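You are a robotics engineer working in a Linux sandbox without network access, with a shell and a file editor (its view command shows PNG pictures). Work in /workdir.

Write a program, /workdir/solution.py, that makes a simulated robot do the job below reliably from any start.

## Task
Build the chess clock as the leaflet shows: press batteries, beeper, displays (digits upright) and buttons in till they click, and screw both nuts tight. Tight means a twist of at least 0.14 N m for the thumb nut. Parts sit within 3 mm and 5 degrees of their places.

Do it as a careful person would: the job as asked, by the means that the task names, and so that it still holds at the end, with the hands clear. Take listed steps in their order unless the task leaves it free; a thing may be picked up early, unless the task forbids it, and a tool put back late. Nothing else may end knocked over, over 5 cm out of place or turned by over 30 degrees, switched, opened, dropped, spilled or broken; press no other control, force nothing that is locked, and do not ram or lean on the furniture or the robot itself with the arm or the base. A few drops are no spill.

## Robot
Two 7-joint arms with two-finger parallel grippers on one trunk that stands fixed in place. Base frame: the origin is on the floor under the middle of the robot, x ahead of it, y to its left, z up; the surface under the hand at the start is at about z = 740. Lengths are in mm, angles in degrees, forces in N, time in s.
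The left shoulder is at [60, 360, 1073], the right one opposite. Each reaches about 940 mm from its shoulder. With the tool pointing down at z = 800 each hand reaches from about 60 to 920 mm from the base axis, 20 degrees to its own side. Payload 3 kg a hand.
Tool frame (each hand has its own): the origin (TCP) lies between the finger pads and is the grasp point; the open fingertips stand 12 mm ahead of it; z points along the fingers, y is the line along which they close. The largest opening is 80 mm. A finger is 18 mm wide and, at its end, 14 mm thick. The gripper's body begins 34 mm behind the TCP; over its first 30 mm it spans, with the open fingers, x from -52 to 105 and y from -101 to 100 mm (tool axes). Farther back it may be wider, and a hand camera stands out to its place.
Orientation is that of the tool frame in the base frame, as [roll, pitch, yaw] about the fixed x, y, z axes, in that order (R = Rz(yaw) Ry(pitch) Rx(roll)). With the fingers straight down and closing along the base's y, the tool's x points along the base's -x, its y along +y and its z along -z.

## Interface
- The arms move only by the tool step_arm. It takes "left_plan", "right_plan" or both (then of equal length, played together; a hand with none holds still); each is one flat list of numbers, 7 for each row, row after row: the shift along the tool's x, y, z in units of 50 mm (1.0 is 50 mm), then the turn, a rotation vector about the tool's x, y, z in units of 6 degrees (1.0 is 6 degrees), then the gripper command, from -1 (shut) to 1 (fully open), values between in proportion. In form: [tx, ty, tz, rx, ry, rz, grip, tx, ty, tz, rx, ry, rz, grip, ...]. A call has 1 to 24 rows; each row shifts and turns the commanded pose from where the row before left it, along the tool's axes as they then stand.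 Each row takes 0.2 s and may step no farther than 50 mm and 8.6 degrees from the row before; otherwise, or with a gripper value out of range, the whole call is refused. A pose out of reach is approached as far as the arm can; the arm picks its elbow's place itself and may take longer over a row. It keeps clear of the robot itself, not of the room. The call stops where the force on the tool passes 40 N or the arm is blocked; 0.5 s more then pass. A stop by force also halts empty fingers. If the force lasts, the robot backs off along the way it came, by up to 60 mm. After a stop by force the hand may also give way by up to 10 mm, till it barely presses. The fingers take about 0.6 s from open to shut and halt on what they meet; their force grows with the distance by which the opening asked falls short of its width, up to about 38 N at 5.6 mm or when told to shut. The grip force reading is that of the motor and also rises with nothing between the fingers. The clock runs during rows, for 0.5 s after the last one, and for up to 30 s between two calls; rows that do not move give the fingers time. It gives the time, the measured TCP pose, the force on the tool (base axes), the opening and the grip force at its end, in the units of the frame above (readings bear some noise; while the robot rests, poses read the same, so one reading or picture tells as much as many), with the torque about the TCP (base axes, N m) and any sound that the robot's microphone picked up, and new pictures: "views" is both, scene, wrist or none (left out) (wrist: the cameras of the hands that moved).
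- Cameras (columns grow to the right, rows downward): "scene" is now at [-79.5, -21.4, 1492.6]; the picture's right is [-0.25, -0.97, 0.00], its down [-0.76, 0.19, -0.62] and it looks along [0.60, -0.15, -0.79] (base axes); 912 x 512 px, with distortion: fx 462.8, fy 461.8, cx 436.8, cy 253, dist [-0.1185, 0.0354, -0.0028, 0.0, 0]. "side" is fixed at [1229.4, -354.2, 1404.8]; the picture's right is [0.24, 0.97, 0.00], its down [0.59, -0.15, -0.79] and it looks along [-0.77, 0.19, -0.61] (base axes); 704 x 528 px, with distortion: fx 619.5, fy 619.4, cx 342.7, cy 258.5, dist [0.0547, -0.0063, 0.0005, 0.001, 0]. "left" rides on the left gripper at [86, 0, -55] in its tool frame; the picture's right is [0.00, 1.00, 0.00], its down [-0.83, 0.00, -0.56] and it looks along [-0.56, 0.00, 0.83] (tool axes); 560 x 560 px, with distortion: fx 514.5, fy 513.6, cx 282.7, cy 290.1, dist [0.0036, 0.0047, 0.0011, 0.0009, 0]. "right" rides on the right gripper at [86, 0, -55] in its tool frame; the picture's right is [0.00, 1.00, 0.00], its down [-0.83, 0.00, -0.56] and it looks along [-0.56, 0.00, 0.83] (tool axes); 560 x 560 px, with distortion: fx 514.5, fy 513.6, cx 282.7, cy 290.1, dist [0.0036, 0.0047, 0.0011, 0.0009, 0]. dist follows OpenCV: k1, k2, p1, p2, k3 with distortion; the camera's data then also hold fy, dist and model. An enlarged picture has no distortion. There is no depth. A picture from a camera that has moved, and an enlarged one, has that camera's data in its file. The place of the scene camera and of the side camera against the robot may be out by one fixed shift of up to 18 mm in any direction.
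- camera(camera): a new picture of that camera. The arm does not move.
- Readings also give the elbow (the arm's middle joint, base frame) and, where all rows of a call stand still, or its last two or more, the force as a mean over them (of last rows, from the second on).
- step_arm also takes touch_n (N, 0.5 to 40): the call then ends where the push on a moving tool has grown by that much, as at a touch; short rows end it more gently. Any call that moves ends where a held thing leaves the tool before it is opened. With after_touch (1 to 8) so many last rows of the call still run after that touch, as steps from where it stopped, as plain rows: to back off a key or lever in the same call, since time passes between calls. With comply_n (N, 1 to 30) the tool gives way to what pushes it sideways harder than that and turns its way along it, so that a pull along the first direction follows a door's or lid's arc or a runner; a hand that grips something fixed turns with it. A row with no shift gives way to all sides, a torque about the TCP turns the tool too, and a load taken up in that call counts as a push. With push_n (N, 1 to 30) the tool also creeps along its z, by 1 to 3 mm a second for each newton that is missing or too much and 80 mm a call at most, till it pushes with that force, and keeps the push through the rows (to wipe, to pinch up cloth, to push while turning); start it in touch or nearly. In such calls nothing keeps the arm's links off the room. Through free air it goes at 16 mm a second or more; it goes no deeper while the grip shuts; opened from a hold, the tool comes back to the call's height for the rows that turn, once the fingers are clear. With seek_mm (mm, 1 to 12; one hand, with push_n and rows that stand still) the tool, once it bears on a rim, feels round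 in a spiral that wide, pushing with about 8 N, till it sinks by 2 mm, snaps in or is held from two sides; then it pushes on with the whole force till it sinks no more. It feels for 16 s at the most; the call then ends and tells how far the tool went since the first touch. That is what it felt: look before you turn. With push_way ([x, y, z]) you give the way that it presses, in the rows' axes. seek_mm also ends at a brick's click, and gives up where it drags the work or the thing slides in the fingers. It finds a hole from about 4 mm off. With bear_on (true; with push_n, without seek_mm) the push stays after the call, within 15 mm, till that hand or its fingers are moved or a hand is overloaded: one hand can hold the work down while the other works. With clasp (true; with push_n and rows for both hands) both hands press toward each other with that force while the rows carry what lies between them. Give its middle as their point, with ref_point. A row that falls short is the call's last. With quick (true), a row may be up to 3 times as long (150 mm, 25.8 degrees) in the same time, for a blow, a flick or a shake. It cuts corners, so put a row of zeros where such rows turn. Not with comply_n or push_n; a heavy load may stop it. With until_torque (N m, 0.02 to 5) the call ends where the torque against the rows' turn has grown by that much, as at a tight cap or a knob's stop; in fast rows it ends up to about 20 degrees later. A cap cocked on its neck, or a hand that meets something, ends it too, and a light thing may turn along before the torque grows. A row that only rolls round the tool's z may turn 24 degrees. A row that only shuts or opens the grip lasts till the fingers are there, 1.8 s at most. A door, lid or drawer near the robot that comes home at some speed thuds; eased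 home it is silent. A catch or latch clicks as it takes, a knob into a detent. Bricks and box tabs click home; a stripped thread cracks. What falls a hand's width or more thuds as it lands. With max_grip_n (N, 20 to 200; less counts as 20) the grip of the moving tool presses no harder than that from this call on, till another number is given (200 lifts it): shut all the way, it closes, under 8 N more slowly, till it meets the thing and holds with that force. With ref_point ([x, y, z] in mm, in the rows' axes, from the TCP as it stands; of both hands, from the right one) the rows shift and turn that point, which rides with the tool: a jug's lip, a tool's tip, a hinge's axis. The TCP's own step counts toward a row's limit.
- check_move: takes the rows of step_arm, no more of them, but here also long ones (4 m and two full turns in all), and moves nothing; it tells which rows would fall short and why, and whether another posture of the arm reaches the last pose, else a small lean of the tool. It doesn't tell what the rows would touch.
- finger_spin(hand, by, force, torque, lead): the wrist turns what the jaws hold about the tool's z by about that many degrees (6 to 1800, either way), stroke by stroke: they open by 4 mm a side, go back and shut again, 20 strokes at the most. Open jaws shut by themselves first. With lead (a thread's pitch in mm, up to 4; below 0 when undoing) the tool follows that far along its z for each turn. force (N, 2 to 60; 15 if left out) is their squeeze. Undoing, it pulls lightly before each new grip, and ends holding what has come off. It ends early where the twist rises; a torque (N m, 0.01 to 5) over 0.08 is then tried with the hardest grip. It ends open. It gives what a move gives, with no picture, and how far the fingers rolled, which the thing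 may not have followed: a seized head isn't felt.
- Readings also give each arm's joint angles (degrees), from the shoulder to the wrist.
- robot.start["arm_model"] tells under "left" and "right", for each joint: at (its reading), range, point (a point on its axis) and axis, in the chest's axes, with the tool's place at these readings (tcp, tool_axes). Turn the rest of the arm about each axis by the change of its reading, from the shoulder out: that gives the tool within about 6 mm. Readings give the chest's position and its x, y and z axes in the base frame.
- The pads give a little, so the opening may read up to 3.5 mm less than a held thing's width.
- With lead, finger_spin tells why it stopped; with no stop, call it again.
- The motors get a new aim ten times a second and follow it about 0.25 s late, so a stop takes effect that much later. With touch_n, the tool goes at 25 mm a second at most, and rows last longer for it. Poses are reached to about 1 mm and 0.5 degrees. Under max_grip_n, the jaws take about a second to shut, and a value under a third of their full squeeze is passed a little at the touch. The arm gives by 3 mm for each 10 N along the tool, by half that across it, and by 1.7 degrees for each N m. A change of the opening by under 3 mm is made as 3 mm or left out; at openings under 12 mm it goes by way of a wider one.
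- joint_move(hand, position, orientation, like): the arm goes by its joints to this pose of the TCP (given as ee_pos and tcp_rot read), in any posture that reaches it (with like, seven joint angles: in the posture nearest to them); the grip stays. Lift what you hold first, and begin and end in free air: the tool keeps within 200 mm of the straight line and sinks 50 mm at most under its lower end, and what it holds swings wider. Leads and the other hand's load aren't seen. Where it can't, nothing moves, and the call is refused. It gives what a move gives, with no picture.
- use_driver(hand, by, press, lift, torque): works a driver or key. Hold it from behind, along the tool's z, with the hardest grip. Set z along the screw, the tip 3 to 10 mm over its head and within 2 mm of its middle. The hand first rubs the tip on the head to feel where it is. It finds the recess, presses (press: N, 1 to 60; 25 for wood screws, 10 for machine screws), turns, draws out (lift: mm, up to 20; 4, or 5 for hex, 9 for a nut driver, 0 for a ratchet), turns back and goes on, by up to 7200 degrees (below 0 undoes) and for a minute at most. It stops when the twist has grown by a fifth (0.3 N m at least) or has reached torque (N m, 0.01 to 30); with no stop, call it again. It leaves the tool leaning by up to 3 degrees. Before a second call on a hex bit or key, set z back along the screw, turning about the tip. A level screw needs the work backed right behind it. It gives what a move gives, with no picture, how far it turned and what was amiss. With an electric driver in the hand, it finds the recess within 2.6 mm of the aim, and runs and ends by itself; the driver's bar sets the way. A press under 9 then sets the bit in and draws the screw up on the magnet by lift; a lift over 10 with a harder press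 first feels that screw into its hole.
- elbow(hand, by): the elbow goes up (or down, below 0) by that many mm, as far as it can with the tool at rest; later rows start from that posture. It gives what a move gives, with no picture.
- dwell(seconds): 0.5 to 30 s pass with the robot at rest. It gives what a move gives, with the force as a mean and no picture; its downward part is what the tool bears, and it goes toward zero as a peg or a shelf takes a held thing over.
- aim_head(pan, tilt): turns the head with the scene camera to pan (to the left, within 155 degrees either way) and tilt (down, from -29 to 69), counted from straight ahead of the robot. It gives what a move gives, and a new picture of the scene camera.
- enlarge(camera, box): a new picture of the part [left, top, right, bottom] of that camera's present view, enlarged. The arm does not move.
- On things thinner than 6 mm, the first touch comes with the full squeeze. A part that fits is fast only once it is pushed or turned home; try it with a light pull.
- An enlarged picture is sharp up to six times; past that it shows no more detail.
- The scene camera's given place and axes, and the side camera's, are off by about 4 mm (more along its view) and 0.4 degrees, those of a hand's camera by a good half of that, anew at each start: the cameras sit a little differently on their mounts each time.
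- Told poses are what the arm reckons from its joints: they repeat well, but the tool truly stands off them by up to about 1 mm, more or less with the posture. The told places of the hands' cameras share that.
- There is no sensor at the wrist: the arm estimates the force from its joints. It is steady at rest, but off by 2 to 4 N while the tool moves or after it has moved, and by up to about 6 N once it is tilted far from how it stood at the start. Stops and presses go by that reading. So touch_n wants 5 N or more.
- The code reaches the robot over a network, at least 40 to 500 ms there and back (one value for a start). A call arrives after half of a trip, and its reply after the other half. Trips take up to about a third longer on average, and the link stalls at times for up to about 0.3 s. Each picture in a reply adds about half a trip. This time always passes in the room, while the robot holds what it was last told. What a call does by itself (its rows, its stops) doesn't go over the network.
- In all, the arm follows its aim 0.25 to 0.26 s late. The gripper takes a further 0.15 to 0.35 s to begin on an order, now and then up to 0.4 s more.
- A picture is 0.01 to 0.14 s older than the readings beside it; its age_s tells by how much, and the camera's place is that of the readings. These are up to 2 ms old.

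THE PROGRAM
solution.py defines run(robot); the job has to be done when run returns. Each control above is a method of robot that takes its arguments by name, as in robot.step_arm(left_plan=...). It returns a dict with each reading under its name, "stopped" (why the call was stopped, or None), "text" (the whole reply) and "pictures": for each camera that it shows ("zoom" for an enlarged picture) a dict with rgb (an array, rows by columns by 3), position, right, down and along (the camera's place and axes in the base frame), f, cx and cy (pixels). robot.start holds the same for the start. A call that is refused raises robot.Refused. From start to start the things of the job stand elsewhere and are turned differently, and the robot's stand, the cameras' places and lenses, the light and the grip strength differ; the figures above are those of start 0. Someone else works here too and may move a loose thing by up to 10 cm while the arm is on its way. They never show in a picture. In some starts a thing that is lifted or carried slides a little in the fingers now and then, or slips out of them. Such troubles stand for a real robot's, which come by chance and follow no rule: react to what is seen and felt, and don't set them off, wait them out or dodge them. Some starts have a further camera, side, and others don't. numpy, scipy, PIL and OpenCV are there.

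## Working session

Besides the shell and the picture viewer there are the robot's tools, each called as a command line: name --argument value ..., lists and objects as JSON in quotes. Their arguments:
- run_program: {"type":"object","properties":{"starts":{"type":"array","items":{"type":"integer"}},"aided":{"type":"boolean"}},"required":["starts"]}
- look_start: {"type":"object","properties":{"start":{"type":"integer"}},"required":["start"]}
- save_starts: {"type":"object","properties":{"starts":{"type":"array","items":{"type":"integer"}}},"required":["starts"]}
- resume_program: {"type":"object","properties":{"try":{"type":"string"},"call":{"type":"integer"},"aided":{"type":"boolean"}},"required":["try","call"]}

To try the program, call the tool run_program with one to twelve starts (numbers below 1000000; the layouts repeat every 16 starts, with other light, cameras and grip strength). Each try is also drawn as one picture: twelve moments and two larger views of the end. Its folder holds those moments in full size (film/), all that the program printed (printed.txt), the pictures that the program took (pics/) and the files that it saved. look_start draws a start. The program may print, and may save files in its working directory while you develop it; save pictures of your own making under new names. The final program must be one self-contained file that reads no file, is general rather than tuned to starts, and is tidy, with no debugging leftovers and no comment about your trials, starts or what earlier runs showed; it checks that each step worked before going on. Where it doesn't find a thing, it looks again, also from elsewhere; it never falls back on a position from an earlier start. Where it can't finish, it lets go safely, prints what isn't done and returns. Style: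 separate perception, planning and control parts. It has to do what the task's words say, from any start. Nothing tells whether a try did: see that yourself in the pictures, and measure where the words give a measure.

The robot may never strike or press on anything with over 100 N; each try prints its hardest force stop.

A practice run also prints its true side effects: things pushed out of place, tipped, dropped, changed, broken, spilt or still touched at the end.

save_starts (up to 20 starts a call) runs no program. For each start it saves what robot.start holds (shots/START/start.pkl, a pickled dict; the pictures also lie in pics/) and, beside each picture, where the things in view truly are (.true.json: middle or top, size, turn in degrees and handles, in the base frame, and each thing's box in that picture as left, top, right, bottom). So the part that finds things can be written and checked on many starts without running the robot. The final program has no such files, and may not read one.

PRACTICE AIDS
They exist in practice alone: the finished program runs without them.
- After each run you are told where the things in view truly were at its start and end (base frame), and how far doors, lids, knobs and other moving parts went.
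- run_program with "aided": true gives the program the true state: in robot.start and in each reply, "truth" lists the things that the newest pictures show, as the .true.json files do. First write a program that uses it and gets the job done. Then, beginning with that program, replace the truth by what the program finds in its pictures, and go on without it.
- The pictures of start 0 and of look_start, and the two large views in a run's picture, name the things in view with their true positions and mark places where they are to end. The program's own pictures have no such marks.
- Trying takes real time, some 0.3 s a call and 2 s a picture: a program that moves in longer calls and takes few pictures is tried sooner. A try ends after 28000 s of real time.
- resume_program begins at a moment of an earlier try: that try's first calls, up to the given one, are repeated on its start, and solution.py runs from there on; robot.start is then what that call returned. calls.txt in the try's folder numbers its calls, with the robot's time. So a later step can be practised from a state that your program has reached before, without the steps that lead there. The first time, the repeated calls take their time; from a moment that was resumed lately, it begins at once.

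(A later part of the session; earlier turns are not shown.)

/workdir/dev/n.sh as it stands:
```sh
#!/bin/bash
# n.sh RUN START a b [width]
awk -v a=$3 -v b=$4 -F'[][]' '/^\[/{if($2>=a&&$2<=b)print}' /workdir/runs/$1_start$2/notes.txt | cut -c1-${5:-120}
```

```bash
cd /workdir && cat src/54_planner.py
```

```text
FAR_APART = 12.0


def gap_between(one, other):
    """The distance between two (shape, pose) pairs, up to FAR_APART; below zero where they overlap."""
    gap = FAR_APART
    for (shape, pose), (solid, solid_pose) in ((one, other), (other, one)):
        points = (solid_pose.inverse() @ pose)(shape.probes)
        low, high = solid.bounds
        points = points[((points > low - gap) & (points < high + gap)).all(1)]
        if len(points):
            gap = min(gap, solid.distance(points).min())
    return gap


def crowding(gap):
    return np.inf if gap < 0.4 else max(12 / (gap + 0.6) - 1, 0)


def viewing_pose(arm, point, yaw, lean, distance):
    """The tool pose that puts the point in the middle of the hand camera's picture."""
    axes = tool_axes(yaw, lean)
    return Pose(np.asarray(point, float) - axes @ arm.mount([0, 0, distance]), axes)


class Choice:
    """An option of the planner, with its cost."""

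    def __init__(self, cost, **details):
        self.cost = cost
        vars(self).update(details)


def cheapest(choices):
    return min((choice for choice in choices if choice and choice.cost < np.inf),
               key=lambda choice: choice.cost, default=None)


class Planner:
    """Chooses grasps and poses by clearance and reach; it holds for the world as it now is."""

    DETOUR = 20.0                           # the cost of having to set a part down on the way

    def __init__(self, world, arms, lenient=False):
        self.world, self.arms, self.lenient = world, arms, lenient
        self.placements = {}

    def other(self, arm):
        return next(other for other in self.arms if other is not arm)

    def nearest_arm(self, point):
        return min(self.arms, key=lambda arm: np.linalg.norm(point - arm.kinematics.shoulder))

    def slots_in_reach(self):
        places = self.world.clock.pose([slot.pose.p for slot in SLOTS])
        return all(np.linalg.norm((place - self.nearest_arm(place).kinematics.shoulder)[:2]) < 765 for place in places)

    def crowding_of(self, body, skipped=()):
        """The cost of a (shape, pose) pair's nearness to the table and to what lies on it."""
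        shape, pose = body
        points = pose(shape.probes)
        if points[:, 2].min() < TABLE_Z + 0.6:
            return np.inf
        cost, low, high = 0.0, points.min(0) - 30, points.max(0) + 30
        for thing in self.world.others(*skipped):
            outline = thing.outline
            if (outline.max(0) > low).all() and (outline.min(0) < high).all():
                doubt = 0.0 if self.lenient and thing.kind is not LEAFLET else thing.doubt
                gap = gap_between(body, (thing.kind.shape, thing.pose.lifted(-doubt)))
                cost += crowding(gap if gap == FAR_APART else gap - doubt)
        return min(cost, 60.0) if self.lenient else cost

    def reach(self, arm, tool):
        """The cost of an arm's posture, and of its being far over on the other arm's side."""
        return arm.kinematics.effort(tool) + max(-arm.side * tool.p[1] - 150, 0) / 20

    def stance(self, arm, tool, opening, skipped=()):
        """The cost of having the hand at that pose."""
        cost = self.crowding_of((hand_shape(opening), tool), skipped)
        return cost + self.reach(arm, tool) if cost < np.inf else cost

    def hazard(self, start, end):
        """The cost of carrying a part over the clock or along the table's edge, where a fall would do most harm."""
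        points = np.linspace(start, end, 16)
        in_clock = (np.abs(self.world.clock.pose.inverse()(points)) < CASE.shape.bounds[1] + 15)[:, :2].all(1)
        over_edge = [cv2.pointPolygonTest(self.world.outline, point[:2], True) < 50 for point in points]
        risky = in_clock | over_edge
        return risky.mean() * np.linalg.norm((end - start)[:2]) / 30 + risky[-1]

    def repetition(self, arm, thing, tool):
        """The cost of trying what has failed before."""
        return sum(5 + 3 * (pick.arm is arm) + 6 * (np.linalg.norm(tool.offset_from(pick.tool)) < 20)
                   for pick in self.world.mishaps_at(thing))

    def placement(self, arm, load, slot):
        """The best pose in the case's frame in which the arm can put its load into the slot."""
        key = arm.name, slot.name, tuple(np.round(np.r_[load.pose.p, load.pose.R.ravel()], 2) + 0.0)
        if key not in self.placements:
            clock, options = self.world.clock, []
            for pose in slot.variants:
                tool = load.tool_for(pose)
                if angle_between(tool.R[:, 2], -Z_AXIS) < (4 if slot.kind is NUT else 30):
                    cost = crowding(gap_between((hand_shape(load.width + 3), tool), (clock.kind.shape, Pose())))
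                    if cost < np.inf:
                        cost += self.stance(arm, clock.pose @ tool, load.width + 3, [clock, load.thing])
                    options.append(Choice(cost, pose=pose))
            self.placements[key] = cheapest(options)
        return self.placements[key]

    def taking(self, giver, load):
        """The grasp by which the other hand can take a part from its top, in a posture that its wrist allows."""
        top, options = load.pose.R[:, 2], []
        if load.kind not in TURNABLE or top[0] > 0.3 or top[2] < -0.3:
            return None
        for grasp in GRASPS[load.kind]:
            tool = load.pose @ grasp.pose
            crosswise = not load.kind.round and giver.side * tool.R[1, 0] < -0.99
            if grasp.pose.R[2, 2] < -0.999 and (tool.R[1, 1] < -0.99 or crosswise):
                gap = gap_between((hand_shape(load.width), Pose()), (hand_shape(grasp.width + 8 * crosswise), tool))
                options.append(Choice(grasp.cost + crowding(gap - 0.5), grasp=grasp, tool=tool))
        return cheapest(options)

    def meeting(self, giver):
        """Where the giver is to hold out its load."""
        taking = self.taking(giver, giver.load)
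        lean = -angle_between(taking.tool.R[:, 2], Z_AXIS) / 2
        options = []
        for x, y, height in itertools.product((560, 500, 620), (0, -120, 120), (130, 170)):
            tool = Pose([x, y, TABLE_Z + height], tool_axes(-90 * giver.side, lean))
            tool = tool.lifted(max(TABLE_Z + 100 - wrist_bottom(tool), 0))
            options.append(Choice(height / 40 + abs(y) / 120 + self.hazard(giver.aim.p, tool.p)
                                  + self.stance(giver, tool, 30)
                                  + self.stance(self.other(giver), tool @ taking.tool, 30)
                                  + self.stance(self.other(giver), (tool @ taking.tool).advanced(-80), 30), tool=tool))
        return cheapest(options)

    def onward(self, arm, load, slot):
        """The cost of getting a load from the hand into the slot."""
        direct = self.placement(arm, load, slot)
        if direct:
            return min(direct.cost, self.DETOUR)
        taking = self.taking(arm, load)
        if taking:
            taken = Load(load.thing, taking.grasp.pose.inverse(), taking.grasp.width)
            placement = self.placement(self.other(arm), taken, slot)
            return min(taking.cost + (placement.cost if placement else np.inf), self.DETOUR)
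        return self.DETOUR + 5

    def pick(self, thing, slot=None, arms=None):
        """The best arm, grasp and opening for a thing that is bound for the slot, if for any."""
        best = None
        pose = thing.kind.rolled(thing.pose)
        for grasp in sorted(GRASPS[thing.kind], key=lambda grasp: grasp.cost):
            if best and grasp.cost + 2 > best.cost:
                break
            tool = pose @ grasp.pose
            if angle_between(tool.R[:, 2], -Z_AXIS) > 36:
                continue
            opened = cheapest(Choice(extra + self.crowding_of((hand_shape(grasp.width + spare), tool), [thing]),
                                     opening=grasp.width + spare) for spare, extra in ((8, 0), (4.5, 2)))
            for arm in (arms or self.arms) if opened else ():
                cost = grasp.cost + opened.cost + self.reach(arm, tool) + self.repetition(arm, thing, tool)
                if cost < (best.cost if best else np.inf):
                    load = Load(thing, grasp.pose.inverse(), grasp.width)
                    cost += self.onward(arm, load, slot) if slot else 0
                    option = Choice(cost, thing=thing, arm=arm, grasp=grasp, tool=tool, opening=opened.opening)
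                    best = cheapest([best, option])
        return best

    def staging(self, kind, poses, slot):
        """Those of the poses from which a part can be taken on to the slot, the handiest first."""
        picks = filter(None, (self.pick(Thing(kind, pose), slot) for pose in poses))
        return [pick.thing.pose for pick in sorted(picks, key=lambda pick: pick.cost)]

    def without(self, thing):
        """A planner for the world as it would be without that thing."""
        cleared = copy.copy(self.world)
        cleared.things = self.world.others(thing)
        return Planner(cleared, self.arms)

    def blocker(self, thing):
        """The loose part that alone keeps the fingers from a thing, if it can itself be picked up."""
        near = [other for other in self.world.others(thing) if other.distance(thing.centre)[0] < 120]
        for other in () if self.pick(thing) else near:
            if other.kind in PARTS and self.without(other).pick(thing) and self.pick(other):
                return other
        return None

    def upright_at(self, point, opening, yaw, arms=None):
        """The handiest arm and pose, with the fingers down and square to the yaw, at a point."""
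        poses = [Pose(point, tool_axes(yaw + quarter)) for quarter in range(0, 360, 90)]
        return cheapest(Choice(self.stance(arm, pose, opening) + np.linalg.norm(pose.offset_from(arm.aim)) / 60,
                               arm=arm, pose=pose) for arm in arms or self.arms for pose in poses)

    def vantage(self, point):
        """An arm and a pose from which its camera looks as steeply as may be down at a point."""
        options = []
        for arm, yaw, lean in itertools.product(self.arms, (0, -90, 90), (34, 20, 5)):
            pose = viewing_pose(arm, point, heading(point - arm.kinematics.shoulder) + yaw, lean, 320)
            options.append(Choice(self.stance(arm, pose, 80) - lean / 4, arm=arm, pose=pose))
        return cheapest(options)

    def way_out(self, arm, thing):
        """A shift that takes a thing from its neighbours and towards the arm, if possible to where a grasp fits."""
        def gap(shift):
            body = thing.kind.shape, thing.pose.shifted(shift).lifted(3)
            return min(gap_between(body, other.screen) for other in self.world.others(thing))

        options, present = [], gap(np.zeros(3))
        for length, angle in itertools.product((14, 28), range(0, 360, 30)):
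            shift = length * level(self.world.clock.pose.yaw + angle)
            gaps = [gap(share * shift) for share in (0.3, 0.65, 1)]
            reach = np.linalg.norm(thing.centre + shift - arm.kinematics.shoulder)
            if min(gaps) > min(present, 1.5) - 0.5:
                options.append(Choice(reach / 20 - gaps[-1], shift=shift))
        shifts = [option.shift for option in sorted(options, key=lambda option: option.cost)[:6]]
        for shift in shifts:
            if self.without(thing).pick(Thing(thing.kind, thing.pose.shifted(shift), thing.doubt)):
                return shift
        return shifts[0] if shifts else np.zeros(3)

    def extent(self, arm, pose):
        """Points on the hand and its load, with the tool at that pose."""
        points = pose(hand_shape(80).probes)
        if arm.load:
            points = np.vstack([points, (pose @ arm.load.pose)(arm.load.kind.shape.probes)])
        return points

    def overhead(self, arm, pose):
        """The pose, raised over all that lies about and drawn back from the leaflet."""
        skyline = max((thing.outline[:, 2].max() for thing in self.world.things if thing.kind is not LEAFLET),
                      default=TABLE_Z + 150)
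        lowest = min(self.extent(arm, pose)[:, 2].min(), wrist_bottom(pose))
        pose = pose.lifted(max(max(skyline, TABLE_Z + 50) + 20 - lowest, 0))
        for leaflet in self.world.of_kind(LEAFLET):
            normal = leaflet.pose.R[:, 2]
            ahead = (pose.p - leaflet.pose.p) @ normal
            pose = pose.shifted(unit(normal * [1, 1, 0]) * max(125 - ahead, 0) / np.linalg.norm(normal[:2]))
        return pose

    def leeway_below(self, arm, pose):
        """How far the tool may sink from that pose, with the hand and its load still clear of what is under them."""
        points = self.extent(arm, pose)
        gaps = [points[:, 2] - TABLE_Z - 22, [wrist_bottom(pose) - TABLE_Z - 58]]
        for thing in self.world.things:
            if thing.kind is LEAFLET:
                gaps.append((thing.pose.inverse()(points)[:, 2] - 25) / thing.pose.R[2, 2])
            else:
                low, high = thing.outline.min(0), thing.outline.max(0)
                over = ((points > low - 25) & (points < high + 25))[:, :2].all(1)
                gaps.append(points[over, 2] - high[2])
        return max(np.concatenate(gaps).min() - 12, 0)

    def skimming(self, arm, way):
        """The same way, but as low as is safe, and no lower than the hand is now."""
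        poses = subdivided(way, 20, 8)
        heights = [max(pose.p[2] - self.leeway_below(arm, pose), arm.aim.p[2]) for pose in poses]
        return [pose.lifted(max(heights[max(index - 1, 0):index + 2]) - pose.p[2]) for index, pose in enumerate(poses)]

    def route(self, arm, goal, joints):
        """Poses that lead over everything to the goal, turning the way that the joints allow.

        A small part is carried low, as it would bounce and roll far if it fell from a height.
        """
        start, end = self.overhead(arm, arm.aim), self.overhead(arm, goal)
        change = joints - arm.joints
        count = int(np.abs(change).max() / 30) + 1
        between = [Pose(start.towards(end, share).p, arm.kinematics.chain(arm.joints + change * share)[2].R)
                   for share in np.arange(1, count) / count]
        way = [arm.aim.lifted(start.p[2] - arm.aim.p[2]), start, *(self.overhead(arm, pose) for pose in between),
               end, goal.lifted(end.p[2] - goal.p[2])]
        return [*(self.skimming(arm, way) if arm.load and not arm.load.kind.large else way), goal]

    def lookout(self, arm, tool, backs):
        """A free pose at one of these distances back from the tool's; near the trunk it leans in from farther out."""
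        across = level(heading(tool.p - arm.kinematics.shoulder) + 90)
        poses = (Pose(tool.p, turn(lean * across) @ tool.R).advanced(-back) for lean in (0, 12, 24) for back in backs)
        return next((pose for pose in poses if self.stance(arm, pose, 40) < 25), None)

    def both_sides(self, arm, pose):
        """Free poses to either side of this one, for pictures that give depth."""
        sides = [pose.shifted(pose.R[:, 1] * shift) for shift in (50, -50)]
        return [side if self.stance(arm, side, 80) < 25 else pose for side in sides]

    def clock_lookout(self, arm, tool, point):
        """A pose near the tool's from which the camera sees much of the clock past the load."""
        clock, options = self.world.clock, []
        points = clock.pose(clock.kind.shape.points[::3])
        weights = np.exp(-np.linalg.norm(points - point, axis=1) / 80)
        for back, x, y in itertools.product((90, 130), (0, -45, -90), (0, -60, 60, -100, 100)):
            pose = (tool @ Pose([x, y, 0])).lifted(back)
            seen = weights @ arm.preview(pose).shows(points) / weights.sum()
            cost = np.linalg.norm(pose.p - tool.p) / 60 - 10 * seen + self.hazard(arm.aim.p, pose.p)
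            options.append(Choice(cost, pose=pose))
        for option in sorted(options, key=lambda option: option.cost):
            if self.stance(arm, option.pose, 40) < 25:
                return option.pose
        return None


class FloorPlan:
    """The table from above, as a grid, for finding room on it."""

    PITCH, ORIGIN, SIZE = 5.0, np.array([300.0, -750.0]), (130, 300)
    ELBOW_ROOM = 30                         # to be kept free of parts round the case

    def __init__(self, world, arms):
        self.world = world
        self.places = self.ORIGIN + self.PITCH * np.stack(np.indices(self.SIZE), -1)
        self.shoulders = {arm.name: arm.kinematics.shoulder[:2] for arm in arms}

    def covered(self, outlines):
        mask = np.zeros(self.SIZE, np.uint8)
        for outline in outlines:
            cells = np.round((outline[:, :2] - self.ORIGIN) / self.PITCH).astype(np.int32)
            cv2.fillConvexPoly(mask, cv2.convexHull(np.ascontiguousarray(cells[:, ::-1])), 1)
        return mask

    def room(self, outlines, footprint):
        """For each place, the gap that a footprint there leaves to the outlines and the table's edge."""
        free = self.covered([self.world.outline]) & (1 - self.covered(outlines))
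        distance = cv2.distanceTransform(free, cv2.DIST_L2, 5) * self.PITCH
        kernel = self.covered([footprint[:, :2] + self.ORIGIN + 22 * self.PITCH])[:45, :45]
        kernel[22, 22] = 1
        return cv2.erode(distance, kernel)

    def stretch(self, names, points):
        """For each place, how far points that go with it lie beyond the easy reach of these arms."""
        spans = [np.linalg.norm(self.places + point[:2] - self.shoulders[name], axis=-1)
                 for name in names for point in points]
        return np.max([np.maximum(span - 745, 400 - span) for span in spans], axis=0).clip(0)

    def best_places(self, costs, poses, count):
        """The cheapest few poses, given a map of costs for each pose about the origin."""
        costs = np.array(costs)[:, ::2, ::2]
        order = np.unravel_index(np.argsort(costs, axis=None)[:count], costs.shape)
        return [poses[index].shifted([*self.places[2 * row, 2 * column], TABLE_Z])
                for index, row, column in zip(*order) if costs[index, row, column] < np.inf]

    def spots(self, arm, thing, rest, kept_free=()):
        """Good poses in which the arm might set a thing down, the best first."""
        outlines = [other.outline for other in self.world.others(thing)] + list(kept_free)
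        middle, poses, costs = np.zeros((1, 3)), [], []
        remoteness = (self.stretch([arm.name], middle) + self.stretch(self.shoulders, middle) / 30
                      + np.linalg.norm(self.places - thing.pose.p[:2], axis=-1) / 100)
        for yaw in range(0, 360, 30):
            poses.append(flat_pose([0, 0, 0], yaw) @ rest)
            room = self.room(outlines, poses[-1](thing.kind.shape.corners))
            cost = np.where(room < 10, np.inf, np.maximum(40 - room, 0))
            costs.append(cost + remoteness + abs(wrap(yaw - 90, 180)) / 20)
        return self.best_places(costs, poses, 400)

    def site(self):
        """Where the case had best stand: within reach of both arms, with little to clear away."""
        clock = self.world.clock
        small = [thing for thing in self.world.of_kind(*PARTS) if thing.kind.span < 100]
        fixed = [thing.outline for thing in self.world.others(clock, *small)]
        poses, costs = [], []
        for change in range(-90, 91, 15):
            poses.append(flat_pose([0, 0, 0], clock.pose.yaw + change))
            footprint = poses[-1](CASE.shape.corners)
            room = self.room(fixed, footprint)
            cost = np.where(room < 10, np.inf, np.maximum(20 - room, 0)) + abs(change) / 15
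            cost += self.stretch(self.shoulders, poses[-1]([slot.pose.p for slot in SLOTS]))
            cost += np.linalg.norm(self.places - clock.pose.p[:2], axis=-1) / 50
            costs.append(cost + sum(8 * (self.room([thing.outline], footprint) < self.ELBOW_ROOM) for thing in small))
        return self.best_places(costs, poses, 1)
```

```bash
cd /workdir && cat src/50_kin.py && dev/n.sh 053 2000 195 275 260
```

```text
# ======================================================================================
# Planning: reach, clearance and the choice of grasps
# ======================================================================================


WRIST = np.array([0.0, 0.0, -207.0])        # in the tool frame


def wrist_bottom(tool):
    """How low the wrist's joints may hang with the tool at that pose."""
    return tool(WRIST)[2] - 145 * np.sin(np.radians(tool.tilt))


class Kinematics:
    """One arm's joints, from the robot's own description of them."""

    EASY = np.array([0.0, 25.0, 0.0, 110.0, 0.0, 50.0, -45.0])
    STIFFNESS = np.array([0.25, 0.2, 1.0, 0.2, 0.3, 0.2, 0.1])

    def __init__(self, model, chest):
        self.rest = np.array(model["at"], float)
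        self.limits = np.array(model["range"], float)
        self.points = chest(model["point"])
        self.axes = unit(model["axis"]) @ chest.R.T
        self.tool = chest @ Pose(model["tcp"], unit(model["tool_axes"]).T)
        self.shoulder = self.points[0]
        self.efforts = {}

    def chain(self, joints):
        """Points on the joint axes, the axes and the tool's pose."""
        moved, points, axes = Pose(), [], []
        for point, axis, rot in zip(self.points, self.axes,
                                    turn(self.axes * (joints - self.rest)[:, None])):
            points.append(moved(point))
            axes.append(moved.R @ axis)
            moved = moved @ Pose(point - rot @ point, rot)
        return np.array(points), np.array(axes), moved @ self.tool

    def strain(self, joints):
        """How awkward a posture is: far from the easy one, near a limit, or stretched out."""
        room = np.minimum(joints - self.limits[:, 0], self.limits[:, 1] - joints)
        return float(np.linalg.norm(self.STIFFNESS * (joints - self.EASY))
                     + 2 * np.maximum(25 - room, 0).sum() + 2 * max(60 - joints[3], 0))

    def settle(self, target, seed, bias=None, margin=7.0):
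        """Joints that reach target, found from seed and drawn towards bias; None if it fails."""
        low, high = self.limits[:, 0] + margin, self.limits[:, 1] - margin
        low[3] = max(low[3], 36.0)
        bias = self.EASY if bias is None else bias
        joints = np.clip(seed, low, high)
        for _ in range(40):
            points, axes, tool = self.chain(joints)
            miss = target.offset_from(tool) * [1, 1, 1, 4, 4, 4]
            slopes = np.vstack([np.radians(np.cross(axes, tool.p - points)).T, 4 * axes.T])
            pull = (0.05 * self.STIFFNESS) ** 2
            change, free = np.zeros(7), np.ones(7, bool)
            for _ in range(3):
                part = slopes[:, free]
                change[:] = 0
                change[free] = np.linalg.solve(
                    part.T @ part + np.diag(pull[free] + 0.002 + 1e-3 * np.linalg.norm(miss)),
                    part.T @ miss + (pull * (bias - joints))[free])
                stuck = ((joints <= low) & (change < 0)) | ((joints >= high) & (change > 0))
                if not stuck.any():
                    break
                free &= ~stuck
            change *= min(1.0, 30 / max(np.abs(change).max(), 1e-9))
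            joints = np.clip(joints + change, low, high)
            if np.abs(change).max() < 0.3:
                break
        miss = target.offset_from(self.chain(joints)[2])
        return joints if np.linalg.norm(miss[:3]) < 1.5 and np.linalg.norm(miss[3:]) < 1 else None

    def posture(self, target):
        """The least awkward joints for a tool pose, or None where it is out of reach."""
        wrist = target(WRIST)
        if np.linalg.norm(wrist - self.shoulder) > 810:
            return None
        seed = self.EASY.copy()
        seed[0] = heading(wrist - self.shoulder) * self.axes[0, 2]
        _, axes, tool = self.chain(seed)
        tipped = shortest_turn(tool.R[:, 2], target.R[:, 2])
        roll = turn_of(target.R @ (tipped @ tool.R).T) @ (tipped @ axes[6])
        found = []
        for last in seed[6] + roll + np.array([-360.0, 0.0, 360.0]):
            if self.limits[6, 0] - 50 < last < self.limits[6, 1] + 50:
                found.append(self.settle(target, np.r_[seed[:6], last]))
        return min((joints for joints in found if joints is not None), key=self.strain, default=None)

    def effort(self, target):
        """The cost of reaching a tool pose; endless where it is out of reach."""
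        key = tuple(np.round(np.r_[target.p / 4, target.R[:, 1:].ravel() * 20]).astype(int))
        if key not in self.efforts:
            joints = self.posture(target)
            self.efforts[key] = np.inf if joints is None else self.strain(joints) / 10
        return self.efforts[key]


[200]  measured display [469.9, 249.5, 757.6] tilt7.8 d [0.9, -0.4, 1.5] sup [0.74, 0.7]
[203]  swing [-31.8, 11.9, 62.5, 145.0, 120.0, -20.4, -110.3] [-27.7, -5.5, 49.8, 167.0, 18.0, -2.5, -9.6]
[206]  close [-0.3, 1.2, -0.2, -0.0, 0.0, 0.1] sup0.72
[211]  grip left display 22.8 at [2.9, 0.0, 20.9] err [0.0, 0.3, 0.4, -0.0, 0.0, 0.2]
[215]  swing [-120.6, -7.7, 138.9, 155.1, -12.9, -4.8, -1.4] [36.5, 44.7, 3.0, 82.4, 10.2, 45.9, -58.6]
[215]  SB joint_move was refused: it found no way there; nothing moved
[217] == left display
[219]  swing [-102.7, -57.7, 120.5, 78.2, 62.5, 69.6, -79.4] [36.5, 40.1, 2.8, 81.6, 9.8, 51.3, -57.6]
[219]  SB joint_move was refused: it found no way there; nothing moved
[224]  swing [-120.1, -7.1, 161.3, 122.7, -5.1, 53.4, -208.7] [-29.0, 28.9, 78.1, 118.5, -38.4, 70.7, -202.0]
[224]  SB joint_move was refused: it found no way there; nothing moved
[226] == left display
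[229]  swing [-107.1, -46.2, 126.9, 74.0, 48.2, 72.9, -72.9] [36.5, 34.8, 2.4, 75.7, 9.1, 62.4, -55.7]
[229]  SB joint_move was refused: it found no way there; nothing moved
[234]  SB the left arm fell short of its aim
[235] == left display
[238]  swing [-109.1, -43.7, 127.5, 68.9, 45.2, 77.8, -69.8] [36.5, 33.7, 2.3, 69.9, 8.7, 69.2, -54.6]
[238]  SB joint_move was refused: it found no way there; nothing moved
[243]  SB the left arm fell short of its aim
[244] == left display
[247]  swing [-112.0, -43.6, 126.9, 60.5, 44.8, 85.1, -67.5] [36.6, 34.3, 2.2, 61.5, 8.4, 76.9, -53.5]
[247]  SB joint_move was refused: it found no way there; nothing moved
[250]    ! step_arm thud stopped in row 24 (left hand): the held thing left the tool; the commanded pose is now the measured one
[250]  SB the left arm was stopped: stopped in row 24 (left hand): the held thing left the tool; the commanded pose is now the measured one
[254]  swing [-143.4, 42.9, 127.7, 146.0, -35.6, 67.8, 8.1] [-19.8, -25.3, -0.8, 147.8, -0.4, 57.5, -20.4]
[269]  survey unseen []
[269] == left display
[269]  pick display right 7 [541.6, -38.7, 746.7]
```

```bash
cd /workdir && dev/n.sh 053 2003 245 300 260; cat runs/052_start2003/printed.txt | cut -c1-250 | head -20; cat runs/052_start2008/printed.txt | cut -c1-250 | head -20
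```

```text
[247]  held board [-0.0, 0.1, -0.1, -0.2, -0.4, -0.1] sup0.58 
[248]  clock [-0.0, 0.3, -0.3, -0.0] sup [0.66]
[250]  held board [-0.0, 0.1, -0.1, -0.2, -0.4, -0.2] sup0.59 
[251]  clock [0.0, 0.1, -0.0, 0.0] sup [0.66, 0.4]
[251]  frame [0.0, 0.0, 0.0, 0.0, 0.0, 0.0]
[256]   feel 6 True [-0.1, -0.6, -0.0] F [0.8, -0.2, 3.1] w 12.9
[264]  clock [0.1, 0.0, -0.1, 0.0] sup [0.62, 0.68]
[264]  seat board [-0.5, 0.3, 0.7, 0.1, 0.0, -0.2] sup0.78 
[264] == left display
[264]  pick display left 8 [733.6, 223.3, 747.1]
[264]  SB there is no room to look at the display
[274]  survey unseen []
[274] == left display
[274]  pick display left 8 [509.6, 387.4, 755.5]
[281]  measured display [508.2, 386.7, 754.6] tilt0.0 d [0.1, 0.2, 0.3] sup [0.67, 0.76]
[284]  close [-0.4, -0.2, -0.0, 0.0, 0.1, 0.2] sup0.73
[289]  grip left display 22.9 at [-2.6, 0.0, 21.5] err [-0.2, 0.4, -0.2, -0.0, -0.3, 0.1]
[294]  held display [0.3, -0.0, 0.1, -0.0, 0.6, 0.1] sup0.83 
[295]  clock [-0.6, 0.2, -0.5, 0.1] sup [0.73]
[297]  held display [0.1, 0.0, 0.3, -0.0, 0.8, -0.0] sup0.82 
[298]  clock [0.1, 0.0, 0.0, -0.0] sup [0.72, 0.52]
[298]  frame [-0.7, 0.0, 0.2, -0.0, 0.1, -0.1]
Setback: there is no room to look at the display.
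Setback: joint_move was refused: it found no way there; nothing moved.
The chess clock is built.
Setback: the clock is not where it was.
Setback: the clock is not where it was.
Setback: the right arm was stopped: stopped in row 3 (right hand): the held thing left the tool; the commanded pose is now the measured one.
Setback: the right arm was stopped: stopped in row 1 (right hand): the held thing left the tool; the commanded pose is now the measured one.
Setback: the clock is not where it was.
Setback: the left arm was stopped: stopped in row 1 (left hand): the held thing left the tool; the commanded pose is now the measured one.
The chess clock is built.
```

```bash
cd /workdir && cat src/62_inspector.py src/64_handler.py
```

```text
class Inspector:
    """Takes the cameras to where they are needed and keeps the world up to date."""

    HEAD_AIM = {"pan": -6, "tilt": 47}
    WORK_AREA = np.array(list(itertools.product((330, 1000), (-740, 620), [TABLE_Z])))
    STANCES = [(0, 25, 300), (0, 0, 200), (-75, 0, 220), (75, 0, 220), (-40, 20, 220), (40, 20, 220), (0, 38, 200)]

    def __init__(self, crew):
        self.crew, self.link, self.world = crew, crew.link, crew.world
        self.head_correction = Pose()

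    def head_views(self):
        """A wide picture of the scene camera, and a close one of the table made of enlarged parts."""
        self.crew.park(*self.crew.arms)
        wide = View(self.link.call("aim_head", **self.HEAD_AIM)["pictures"]["scene"], self.head_correction)
        pixels = wide.project(self.WORK_AREA).clip(0, wide.size)
        low, high, size = pixels.min(0), pixels.max(0), np.round(wide.size * 0.28)
        starts = [np.linspace(a, b - step, int((b - a) / (step - 12)) + 1) for a, b, step in zip(low, high, size)]
        corners = np.round(list(itertools.product(*starts)))
        boxes = np.c_[corners, corners + size].astype(int).tolist()
        tiles = [self.link.call("enlarge", camera="scene", box=box)["pictures"]["zoom"] for box in boxes]
        return wide, View(stitched(tiles), self.head_correction, wide.palette)

    def survey(self):
        """Finds everything anew; returns the scene camera's views."""
        views = self.head_views()
        self.world.survey(*views)
        self.search(self.world.clock.kind)
        return views

    def search(self, kind):
        """Goes over the table with the hand cameras till a thing of that kind is known."""
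        points = [np.array([x, y, TABLE_Z]) for y in (0, 220, 440, -220, -440) for x in (480, 740)]
        if self.world.clock.pose:
            points.insert(0, self.world.clock.centre)
        while not self.world.of_kind(kind):
            if not points:
                raise Setback(f"no {kind.name} is to be seen")
            vantage = self.crew.planner().vantage(points.pop(0))
            if vantage:
                vantage.arm.opening = 80
                self.crew.travel(vantage.arm, vantage.pose, leeway=np.inf)
                self.world.discover(vantage.arm.photograph())

    def begin(self):
        """Finds everything, and with it the errors of the scene camera and of one hand's camera."""
        world = self.world
        wide, close = self.survey()
        seen = world.clock.pose
        self.calibrate_hand(self.crew.planner().nearest_arm(seen.p))
        shift = world.clock.pose.p - seen.p
        close.camera = close.camera.shifted(shift)
        targets = [(CASE.shape, world.clock.pose, [0.2, 0.2, 0.2, 0.05, 0.05, 0.05])]
        targets += [(thing.kind.shape, thing.pose.shifted(shift), [10, 10, 0.3, 0.1, 0.1, 3])
                    for thing in world.of_kind(COVER, *TRAYS)]
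        correction, _ = calibrate([close], targets, 12)
        if np.linalg.norm(correction.p) > 35:
            raise Setback("the cameras do not agree on where the case is")
        self.head_correction = correction
        for view in (wide, close):
            view.camera = view.told @ correction
        world.survey(wide, close)

    def calibrate_hand(self, arm):
        """Finds the hand camera's error from pictures of the case from many sides."""
        clock, views = self.world.clock, []
        for yaw, lean, distance in self.STANCES:
            outward = clock.centre - arm.kinematics.shoulder
            pose = viewing_pose(arm, clock.centre, heading(outward) + yaw, lean, distance)
            poses = (pose.shifted(-back * level(heading(outward))) for back in (0, 30, 60))
            pose = next((pose for pose in poses if self.crew.planner().stance(arm, pose, 80) < 12), None)
            if pose:
                self.crew.travel(arm, pose, leeway=np.inf)
                views.append(arm.photograph())
                if len(views) == 1:
                    self.resight(views[0], clock, 40)
        if len(views) < 3:
            raise Setback(f"the {arm.name} hand cannot get a good look at the case")
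        target = clock.kind.shape, grounded(CASE, clock.pose), [10, 10, 0.05, 0.03, 0.03, 10]
        correction, (pose,) = calibrate(views, [target], 3)
        if min(edge_support([view], clock.kind.shape, pose) for view in views) < 0.3:
            raise Setback("the pictures of the case do not agree")
        arm.correction, arm.calibrated, clock.pose, clock.doubt = correction, True, pose, 0.5

    def resight(self, view, thing, reach):
        sighting = self.world.sight(view, thing, reach)
        if sighting is None:
            raise Setback(f"the {thing.kind.name} is not where it was")
        thing.pose = sighting.pose

    def pictures(self, arm, poses, points, margin):
        views = []
        for pose in poses:
            arm.move(pose, leeway=np.inf)
            views.append(arm.photograph(points, margin))
        return views

    def confirm(self, views, kind, pose, failure, least=0.2):
        if edge_support(views, kind.shape, pose) < least:
            raise Setback(f"the {kind.name} {failure}")
        return pose

    def look_over(self, arm, thing):
        """Finds a thing and its neighbours anew from some way off, and measures it from two sides."""
        world = self.world
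        view = arm.photograph(thing.outline, 70)
        self.resight(view, thing, 12 + 0.05 * thing.kind.span)
        for other in world.others(thing, *world.of_kind(LEAFLET)):
            if other.distance(thing.centre)[0] < 70 and view.shows(other.pose(other.kind.shape.points)).mean() > 0.25:
                sighting = world.sight(view, other, 0)
                if sighting:
                    other.pose, other.doubt = sighting.pose, 0.5
        world.discover(view)
        views = self.pictures(arm, self.crew.planner().both_sides(arm, arm.aim), thing.outline, 10)
        thing.pose = self.confirm(views, thing.kind, world.measured(views, thing), "is not where it was")
        thing.doubt = 0.5

    def look_closely(self, arm, thing):
        """Measures a thing once more, from just above it."""
        views = [arm.photograph(thing.outline, 8)]
        pose = refine(views, thing.kind.shape, thing.pose, [1, 1, 0.25, 0.2, 0.2, 1])
        thing.pose = self.confirm(views, thing.kind, pose, "is not where it was")

    def check_load(self, arm):
        """Measures how a thing sits in the fingers; tells whether it has slid."""
        load = arm.load
        view = arm.photograph((arm.pose @ load.pose)(load.kind.shape.corners), 8)
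        view.camera, view.screens = arm.mount, arm.screens(Pose())[:1]
        pose, slid = held_pose(view, load.kind, load.gripped)
        self.confirm([view], load.kind, pose, "does not sit in the fingers as it did", 0.2 if load.kind.large else 0.4)
        load.pose = load.kind.rolled(pose, Z_AXIS)
        if slid:
            load.gripped = load.pose
        return slid

    def look_across(self, taker, giver):
        """The pose of the giver's load as the taker's camera sees it, which also reads a display's face."""
        load, believed = giver.load, giver.pose @ giver.load.pose
        sides = [taker.aim.shifted(taker.aim.R[:, 1] * shift) for shift in (35, -35, 0)]
        views = [view.screened(giver.screens(giver.pose)[:1])
                 for view in self.pictures(taker, sides, believed(load.kind.shape.corners), 10)]
        pose = refine(views, load.kind.shape, believed, [1.5, 1.5, 1.5, 0.7, 0.7, 0.7])
        if load.kind is DISPLAY and right_way_round(views, DISPLAY, pose).R[:, 0] @ pose.R[:, 0] < 0:
            load.gripped, load.pose, pose = (turned @ DISPLAY.twin for turned in (load.gripped, load.pose, pose))
        return self.confirm(views, load.kind, pose, f"does not show in the {giver.name} hand")

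    def find_clock(self, arm, earlier=()):
        """Measures the clock in a new picture and the earlier ones; returns them all."""
        clock = self.world.clock
        views = [*earlier, arm.photograph(clock.outline, 15)]
        clock.pose = self.confirm(views, clock.kind, self.world.tracked(views), "is not where it was")
        return views

    def check_seat(self, slot):
        """Looks whether a part that was let go of sits in its place; if it seems not to, from other sides too."""
        clock = self.world.clock
        for skew in (0, 40, 80):
            arm = self.crew.bring_over(clock.pose(slot.top + 85 * Z_AXIS), 80, 0, skew)
            views = self.pictures(arm, self.crew.planner().both_sides(arm, arm.aim), clock.outline, 15)
            clock.pose = self.confirm(views, clock.kind, self.world.tracked(views), "is not where it was")
            if self.world.sits(views, slot):
                return True
        return False


class Handler:
    """Picks things up, passes them from hand to hand and sets them down."""

    def __init__(self, crew, inspector):
        self.crew, self.inspector, self.world = crew, inspector, crew.world

    def look_from(self, pick, backs):
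        pose = self.crew.planner().lookout(pick.arm, pick.tool, backs)
        if pose is None:
            raise Setback(f"there is no room to look at the {pick.thing.kind.name}")
        self.crew.travel(pick.arm, pose)

    def pick_up(self, things, slot=None):
        """Lifts the handiest of the things, with a grasp chosen at close sight; returns the arm."""
        planner = self.crew.planner(lenient=True)
        pick = cheapest(planner.pick(thing, slot) for thing in things)
        if pick is None:
            raise Setback(f"the {things[0].kind.name} is out of reach")
        arm, thing = pick.arm, pick.thing
        try:
            arm.opening = 80
            self.look_from(pick, (150, 120, 90))
            self.inspector.look_over(arm, thing)
            pick = self.crew.planner().pick(thing, slot, [arm]) or self.hemmed_in(arm, thing)
            self.look_from(pick, (65, 80, 100))
            self.inspector.look_closely(arm, thing)
            tool = thing.kind.rolled(thing.pose) @ pick.grasp.pose
            arm.opening = pick.opening
            self.reach_in(arm, tool, 22)
            self.grip(arm, thing, pick.grasp, tool)
        except Setback:
            self.world.mishaps.append(pick)
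            raise
        self.world.things.remove(thing)
        arm.move(arm.aim.advanced(-30), shift=10)
        return arm

    def hemmed_in(self, arm, thing):
        """Gives a pick up; from the second time on, it first makes room for the next one."""
        if self.world.mishaps_at(thing):
            blocker = self.crew.planner().blocker(thing)
            if blocker:
                self.put_aside(self.pick_up([blocker]))
            else:
                self.draw_out(arm, thing)
        raise Setback(f"there is no room for the fingers round the {thing.kind.name}")

    def draw_out(self, arm, thing):
        """Draws a thing away from its neighbours with the shut fingertips."""
        planner = self.crew.planner(lenient=True)
        top = np.r_[thing.centre[:2], thing.outline[:, 2].max() + FINGERTIP + 12]
        over = planner.upright_at(top, 0, thing.pose.yaw, [arm])
        if over:
            arm.opening = 0
            self.crew.travel(arm, over.pose)
            if arm.feel(-18 * Z_AXIS, 5):
                arm.play(arm.rows_along([arm.aim.shifted(planner.way_out(arm, thing))], 3), push_n=4)
            arm.move(arm.pose.lifted(30), shift=10)

    def reach_in(self, arm, tool, depth):
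        """Brings the open fingers round a thing, giving way if they meet anything."""
        arm.glide(tool.advanced(-depth), tool.R[:, 2])
        if arm.feel(tool.R[:, 2] * depth, 9, 5) and np.linalg.norm(arm.pose.p - tool.p) > 1.5:
            arm.move(arm.pose.advanced(-depth - 10), shift=10)
            raise Setback(f"the {arm.name} fingers met something")

    def grip(self, arm, thing, grasp, tool):
        """Shuts the fingers; the pads square the thing, but what the tool is off along them remains."""
        arm.set_opening(0)
        if not -3.6 < arm.width - grasp.width < 1.5:
            width = arm.width
            arm.set_opening(max(width, grasp.width) + 5)
            arm.move(arm.aim.advanced(-40), shift=10)
            raise Setback(f"the fingers closed to {width:.1f} mm on the {thing.kind.name}")
        error = (tool.inverse() @ arm.pose).offset_from(Pose()) * [1, 0, 1, 0, 1, 0]
        arm.load = Load(thing, (grasp.pose @ Pose().nudged(error)).inverse(), grasp.width)

    def release(self, arm, spare=4.0):
        """Opens the fingers and draws them off."""
        arm.set_opening((arm.load or arm).width + spare)
        arm.load = None
        arm.move(arm.aim.advanced(-25), shift=6, leeway=np.inf)

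    def hand_over(self, giver):
        """Passes a part to the other hand, which takes it from its top."""
        planner, load = self.crew.planner(), giver.load
        taker, meeting = planner.other(giver), planner.meeting(giver)
        if meeting is None:
            raise Setback("there is no room for the hands to meet")
        self.crew.travel(giver, meeting.tool)
        self.inspector.check_load(giver)
        taker.opening = 80
        self.crew.travel(taker, (giver.pose @ self.taking(giver).tool).advanced(-70), alone=False)
        seen = self.inspector.look_across(taker, giver)
        grasp = self.taking(giver).grasp
        taker.opening = grasp.width + 8
        self.reach_in(taker, seen @ grasp.pose, 14)
        self.grip(taker, load.thing, grasp, seen @ grasp.pose)
        self.release(giver, 8)
        giver.move(giver.aim.advanced(-50))
        return taker

    def taking(self, giver):
        taking = self.crew.planner().taking(giver, giver.load)
        if taking is None:
            raise Setback(f"the {giver.load.kind.name} has slid in the fingers")
        return taking

    def set_down(self, arm, poses):
        """Puts the load down at the first of these poses that the hand can get to."""
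        load, planner = arm.load, self.crew.planner()
        handy = (pose for pose in poses if planner.stance(arm, load.tool_for(pose).lifted(3), load.width + 6) < 25)
        pose = next(handy, None)
        if pose is None:
            raise Setback(f"there is no room to put the {load.kind.name} down")
        self.crew.travel(arm, load.tool_for(pose).lifted(60))
        if arm.calibrated:
            with contextlib.suppress(Setback):
                self.inspector.check_load(arm)
        tool = load.tool_for(pose)
        arm.move(tool.lifted(35), shift=12)
        for _ in range(2):
            if arm.height_over(tool) > 1.5:
                arm.feel(-(arm.height_over(tool) + 3) * Z_AXIS, 6, 3)
        load.thing.pose, load.thing.doubt = pose, 2.0
        self.world.things.append(load.thing)
        self.release(arm, 6)

    def put_aside(self, arm, kept_free=(), slot=None):
        """Sets the load down on a free spot; with a slot, if possible where a new grasp can take it there."""
        load, plan = arm.load, FloorPlan(self.world, self.crew.arms)
        spots, makeshifts = (plan.spots(arm, load.thing, rest, kept_free) for rest in load.rests())
        staging = self.crew.planner().staging(load.kind, spots[::40], slot) if slot else []
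        self.set_down(arm, [*staging, *spots, *makeshifts])
```

```bash
cd /workdir && cat src/66_fitter.py src/70_job.py; cat tmp/lo.py; cat dev/mk.sh; cat dev/stage.py
```

```text
class Fitter:
    """Puts the part that a hand holds into its place in the clock."""

    AROUND = list(itertools.product(range(-4, 5), repeat=2))
    ALONG = [(0, 0), (1, 0), (-1, 0), (2, 0), (-2, 0), (3, 0), (-3, 0)]
    TRIES = 21
    PITCH = 0.8                             # of the nuts' thread
    TWISTS = (0.35, 0.28, 0.22, 0.22, 0.2)  # N m; well over the 0.14 asked for, as the reading is noisy

    def __init__(self, crew, inspector, handler):
        self.crew, self.inspector, self.handler, self.world = crew, inspector, handler, crew.world
        self.clicked = set()

    def placement(self, arm, slot):
        placement = self.crew.planner().placement(arm, arm.load, slot)
        if placement is None:
            raise Setback(f"the {slot.name} cannot be put in as it is held")
        return placement.pose

    def check_load(self, arm, slot):
        """Measures how the load sits in the fingers, and makes sure that it can still go in so."""
        if self.inspector.check_load(arm):
            self.placement(arm, slot)

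    def align(self, arm, slot):
        """Brings the load over its slot; returns its place and the case's frame."""
        clock = self.world.clock
        place = self.placement(arm, slot)
        lookout = self.crew.planner().clock_lookout(arm, arm.load.tool_for(clock.pose @ place), clock.pose(place.p))
        if lookout is None:
            raise Setback("there is no room to look at the clock")
        self.crew.travel(arm, lookout)
        self.check_load(arm, slot)
        views = self.inspector.find_clock(arm)
        tool = arm.load.tool_for(clock.pose @ place)
        arm.move(tool.lifted(90), tool.lifted(slot.entry + 20))
        self.check_load(arm, slot)
        return place, self.world.guided_frame(self.inspector.find_clock(arm, views), slot.base)

    def lower(self, arm, slot, tool, frame):
        """Lets the load down into its guides; where it meets their rims, it tries round the deepest spot so far."""
        spots, deepest, least = list(self.ALONG if slot.kind is BATTERY else self.AROUND), (0, 0), np.inf
        arm.glide(tool.lifted(slot.entry + 2.5), -Z_AXIS)
        for attempt in range(min(len(spots), self.TRIES)):
            spot = spots.pop(int(np.linalg.norm(np.subtract(spots, deepest), axis=1).argmin()))
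            if attempt:
                beside = tool.shifted(0.7 * frame.R @ [*spot, 0]).lifted(arm.height_over(tool))
                arm.move(arm.aim.lifted(5), beside.lifted(5), beside.lifted(2), shift=1.5)
            arm.feel(-(arm.height_over(tool) + 3.5) * Z_AXIS, 6, 1.2)
            if arm.height_over(tool) < slot.catch:
                return
            if arm.height_over(tool) < least - 1.5:
                deepest, least = spot, arm.height_over(tool)
        raise Setback(f"the {slot.name} does not go in")

    def press(self, arm, slot, forces):
        """Presses harder and harder till the part clicks."""
        for force in forces:
            if not self.crew.link.clicks:
                with contextlib.suppress(Setback):
                    arm.feel(-(slot.catch + 2 + force / 2) * Z_AXIS, force, 1.0)
        if self.crew.link.clicks:
            self.clicked.add(slot)

    def spin(self, arm):
        """Gives the nut between the fingers three turns and leaves it; tells whether it has come down."""
        stopped = arm.command("finger_spin", None, hand=arm.name, by=1080, force=15, torque=0.2, lead=self.PITCH)
        arm.load, arm.opening = None, max(arm.width, 28)
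        arm.move(arm.aim.lifted(25), shift=6)
        return arm.expect(stopped, "twist")

    def insert(self, arm, slot):
        """Puts the load in and lets go of it."""
        place, frame = self.align(arm, slot)
        self.crew.link.clicks = 0
        self.lower(arm, slot, arm.load.tool_for(frame @ place), frame)
        self.world.seat(slot, place)
        if slot.kind is NUT:
            self.spin(arm)
            return
        if slot.kind in CLICKING:
            self.press(arm, slot, (12, 20, 28))
        self.handler.release(arm)

    def reach_for(self, slot, height, opening):
        """Brings a hand to a height over a seated part's top, by a new picture; returns its arm."""
        clock, point = self.world.clock, slot.top + height * Z_AXIS
        arm = self.crew.bring_over(clock.pose(point), opening, 50)
        self.inspector.find_clock(arm)
        self.handler.reach_in(arm, Pose(clock.pose(point), arm.aim.R), 15)
        return arm

    def settle(self, slot):
        """Makes sure that a part sits in its place, and presses it home if it has not clicked yet."""
        if slot not in self.clicked and not self.inspector.check_seat(slot):
            self.world.seat(slot, None)
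            raise Setback(f"the {slot.name} does not sit in its place")
        if slot.kind in CLICKING and slot not in self.clicked:
            arm = self.reach_for(slot, FINGERTIP + slot.catch + 1, 0)
            self.crew.link.clicks = 0
            self.press(arm, slot, (20, 28, 34))
            arm.move(arm.pose.lifted(25), shift=6)
            if slot not in self.clicked:
                self.world.seat(slot, None)
                raise Setback(f"the {slot.name} does not click")

    def tighten(self, slot):
        """Screws a nut down and gives it a last twist, bearing on it so that the clock does not turn."""
        if not any(self.spin(self.reach_for(slot, 6.8, 30)) for _ in range(6)):
            raise Setback(f"the {slot.name} does not come down")
        for torque in self.TWISTS:
            arm = self.reach_for(slot, 4.3, 30)
            arm.set_opening(0)
            gripped = arm.width > 16
            rows = [arm.aim @ flat_pose([0, 0, 0], angle) for angle in range(3, 31, 3)]
            stopped = arm.play(rows, until_torque=torque, push_n=12) if gripped else ""
            arm.aim = arm.pose
            self.handler.release(arm, 11)
            if arm.expect(stopped, "torque"):
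                return
        raise Setback(f"the {slot.name} does not get tight")


# ======================================================================================
# The job
# ======================================================================================


class Job:
    """The leaflet's steps in their order, each tried again after a setback."""

    ATTEMPTS = 12

    def __init__(self, robot):
        self.crew = Crew(Link(robot))
        self.world = self.crew.world
        self.inspector = Inspector(self.crew)
        self.handler = Handler(self.crew, self.inspector)
        self.fitter = Fitter(self.crew, self.inspector, self.handler)
        self.missed = set()                 # the kinds for which a search has failed

    def steps(self):
        """The name and action of each step, and whether the later ones depend on it."""
        yield "find the parts", self.inspector.begin, True
        yield "bring the case within reach", self.bring_case_near, True
        yield "check the hands' cameras", self.calibrate_hands, True
        for slot in SLOTS:
            yield f"put the {slot.name} in", functools.partial(self.install, slot), True
            if slot.kind is NUT:
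                yield f"tighten the {slot.name}", functools.partial(self.fitter.tighten, slot), False

    def calibrate_hands(self):
        for arm in self.crew.arms:
            if not arm.calibrated:
                self.inspector.calibrate_hand(arm)

    def clear_away(self, things, pose):
        """Takes things to where they are not in the way of the case at that pose."""
        for thing in things:
            self.handler.put_aside(self.handler.pick_up([thing]), [pose(CASE.shape.corners * [1.3, 1.5, 1])])

    def bring_case_near(self):
        if self.crew.planner().slots_in_reach():
            return
        clock, sites = self.world.clock, FloorPlan(self.world, self.crew.arms).site()
        if not sites:
            raise Setback("there is no room for the case nearer by")
        self.clear_away(self.world.parts_within(sites[0], FloorPlan.ELBOW_ROOM), sites[0])
        self.handler.set_down(self.handler.pick_up([clock]), sites)
        self.inspector.survey()
        if not self.crew.planner().slots_in_reach():
            raise Setback("the case is still too far off")

    def look_for(self, kind):
        """Searches the table for a kind; at the first failure it takes the loose cover off what may lie under it."""
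        try:
            self.inspector.search(kind)
        except Setback:
            for cover in () if kind in self.missed else self.world.of_kind(COVER):
                self.handler.put_aside(self.handler.pick_up([cover]), [cover.outline])
            self.missed.add(kind)
            raise

    def candidates(self, kind):
        """The things of a kind to choose from; those that keep failing are searched for anew."""
        world = self.world
        if all(len(world.mishaps_at(thing)) > 1 for thing in world.of_kind(kind)):
            world.things = world.others(*world.of_kind(kind))
            self.look_for(kind)
        strays = world.parts_within(world.clock.pose, -3)
        self.clear_away([thing for thing in strays if thing.kind is not kind], world.clock.pose)
        return [thing for thing in strays if thing.kind is kind] or world.of_kind(kind)

    def fetch(self, slot):
        """Gets a part into a hand that can put it into the slot; returns that arm."""
        for _ in range(4):
            arm = next((arm for arm in self.crew.arms if arm.load), None)
            arm = arm or self.handler.pick_up(self.candidates(slot.kind), slot)
            planner = self.crew.planner()
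            if not planner.placement(arm, arm.load, slot) and planner.taking(arm, arm.load):
                arm = self.handler.hand_over(arm)
            if planner.placement(arm, arm.load, slot):
                return arm
            self.handler.put_aside(arm, slot=slot)
        raise Setback(f"the {slot.name} cannot be brought to the clock")

    def install(self, slot):
        if slot not in self.world.seated:
            self.fitter.insert(self.fetch(slot), slot)
        self.fitter.settle(slot)

    def recover(self, kept=None):
        """Sees what the hands still hold; unless that is of the kept kind, puts it down and looks round."""
        arms = self.crew.arms
        self.crew.link.call("dwell", seconds=1)
        for arm in arms:
            arm.aim = arm.pose
            if arm.load and arm.width < arm.load.width - 4:
                arm.load = None
        if all(arm.load for arm in arms):
            self.handler.release(arms[0], 8)
        for arm in arms:
            if arm.load and arm.load.kind is not kept:
                self.handler.put_aside(arm)
        if not any(arm.load for arm in arms):
            self.inspector.survey()

    def persist(self, action):
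        """Tells whether the action has worked out in one of its attempts."""
        wanted = next((slot.kind for slot in SLOTS if slot not in self.world.seated), None)
        for attempt in range(self.ATTEMPTS):
            try:
                if attempt:
                    self.recover(wanted if attempt % 2 else None)
                action()
                return True
            except (Setback, ValueError, IndexError, cv2.error) as setback:
                print(f"Setback: {setback}.")
        return False

    def withdraw(self):
        """Puts down what the hands hold and takes them clear."""
        if any(arm.load for arm in self.crew.arms):
            self.recover()
        self.crew.park(*self.crew.arms)

    def run(self):
        undone, going = [], True
        for name, action, needed in self.steps():
            if not (going and self.persist(action)):
                undone.append(name)
                going = going and not needed
        if not self.persist(self.withdraw):
            undone.append("take the hands clear")
        print("Not done: " + "; ".join(undone) + "." if undone else "The chess clock is built.")


def run(robot):
    Job(robot).run()
import sys; sys.path.insert(0,'/workdir/dev')
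from stage import *
for f in sorted(glob.glob('/workdir/runs/05[01]_*/s*_above_cover.pkl')):
    run=f.split('/')[-2]; job=stage(run,f.split('/')[-1][1:5]+'_above'); W=job.world; arm=next(a for a in job.crew.arms if a.load)
    arm.link.readings[arm.name+'_grip_width']=23.0
    P=job.crew.planner(); slot=next(s for s in SLOTS if s.kind is COVER); place=P.placement(arm,arm.load,slot).pose; clock=W.clock
    tool=arm.load.tool_for(clock.pose@place); point=clock.pose(place.p)
    arm.aim=Pose([760,-300,TABLE_Z+60],arm.aim.R)
    points = clock.pose(clock.kind.shape.points[::3]); weights = np.exp(-np.linalg.norm(points - point, axis=1) / 80); O=[]
    for back, x, y in itertools.product((90, 130), (0, -45, -90), (0, -60, 60, -100, 100)):
        pose = (tool @ Pose([x, y, 0])).lifted(back); seen = weights @ arm.preview(pose).shows(points) / weights.sum()
        O.append((round(np.linalg.norm(pose.p - tool.p) / 60 - 10 * seen + P.hazard(arm.aim.p, pose.p),1),back,x,y,round(seen,2),round(P.hazard(arm.aim.p, pose.p),1),P.stance(arm,pose,40)<25))
    O=[o for o in O if o[-1]]; print(run,[tuple(map(float,o[:-1])) for o in sorted(O)[:2]],'best seen',tuple(map(float,max(O,key=lambda o:o[4])[:-1])))
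#!/bin/bash
# usage: mk.sh extra.py  -> solution.py = src + extra
cd /workdir; cat src/*.py "$@" > solution.py
"""stage(run, statefile): a Job with the world of a saved state (offline; for the planner)."""
import sys,glob,pickle,time; sys.path.insert(0,'/workdir/dev')
from dumps import *
from replay import Fake
def stage(run,state):
    run='/workdir/runs/'+run; f=glob.glob(f'{run}/s{state}*.pkl')[0]; S=pickle.load(open(f,'rb'))
    job=Job(Fake(run)); load_state(job,S); return job
```

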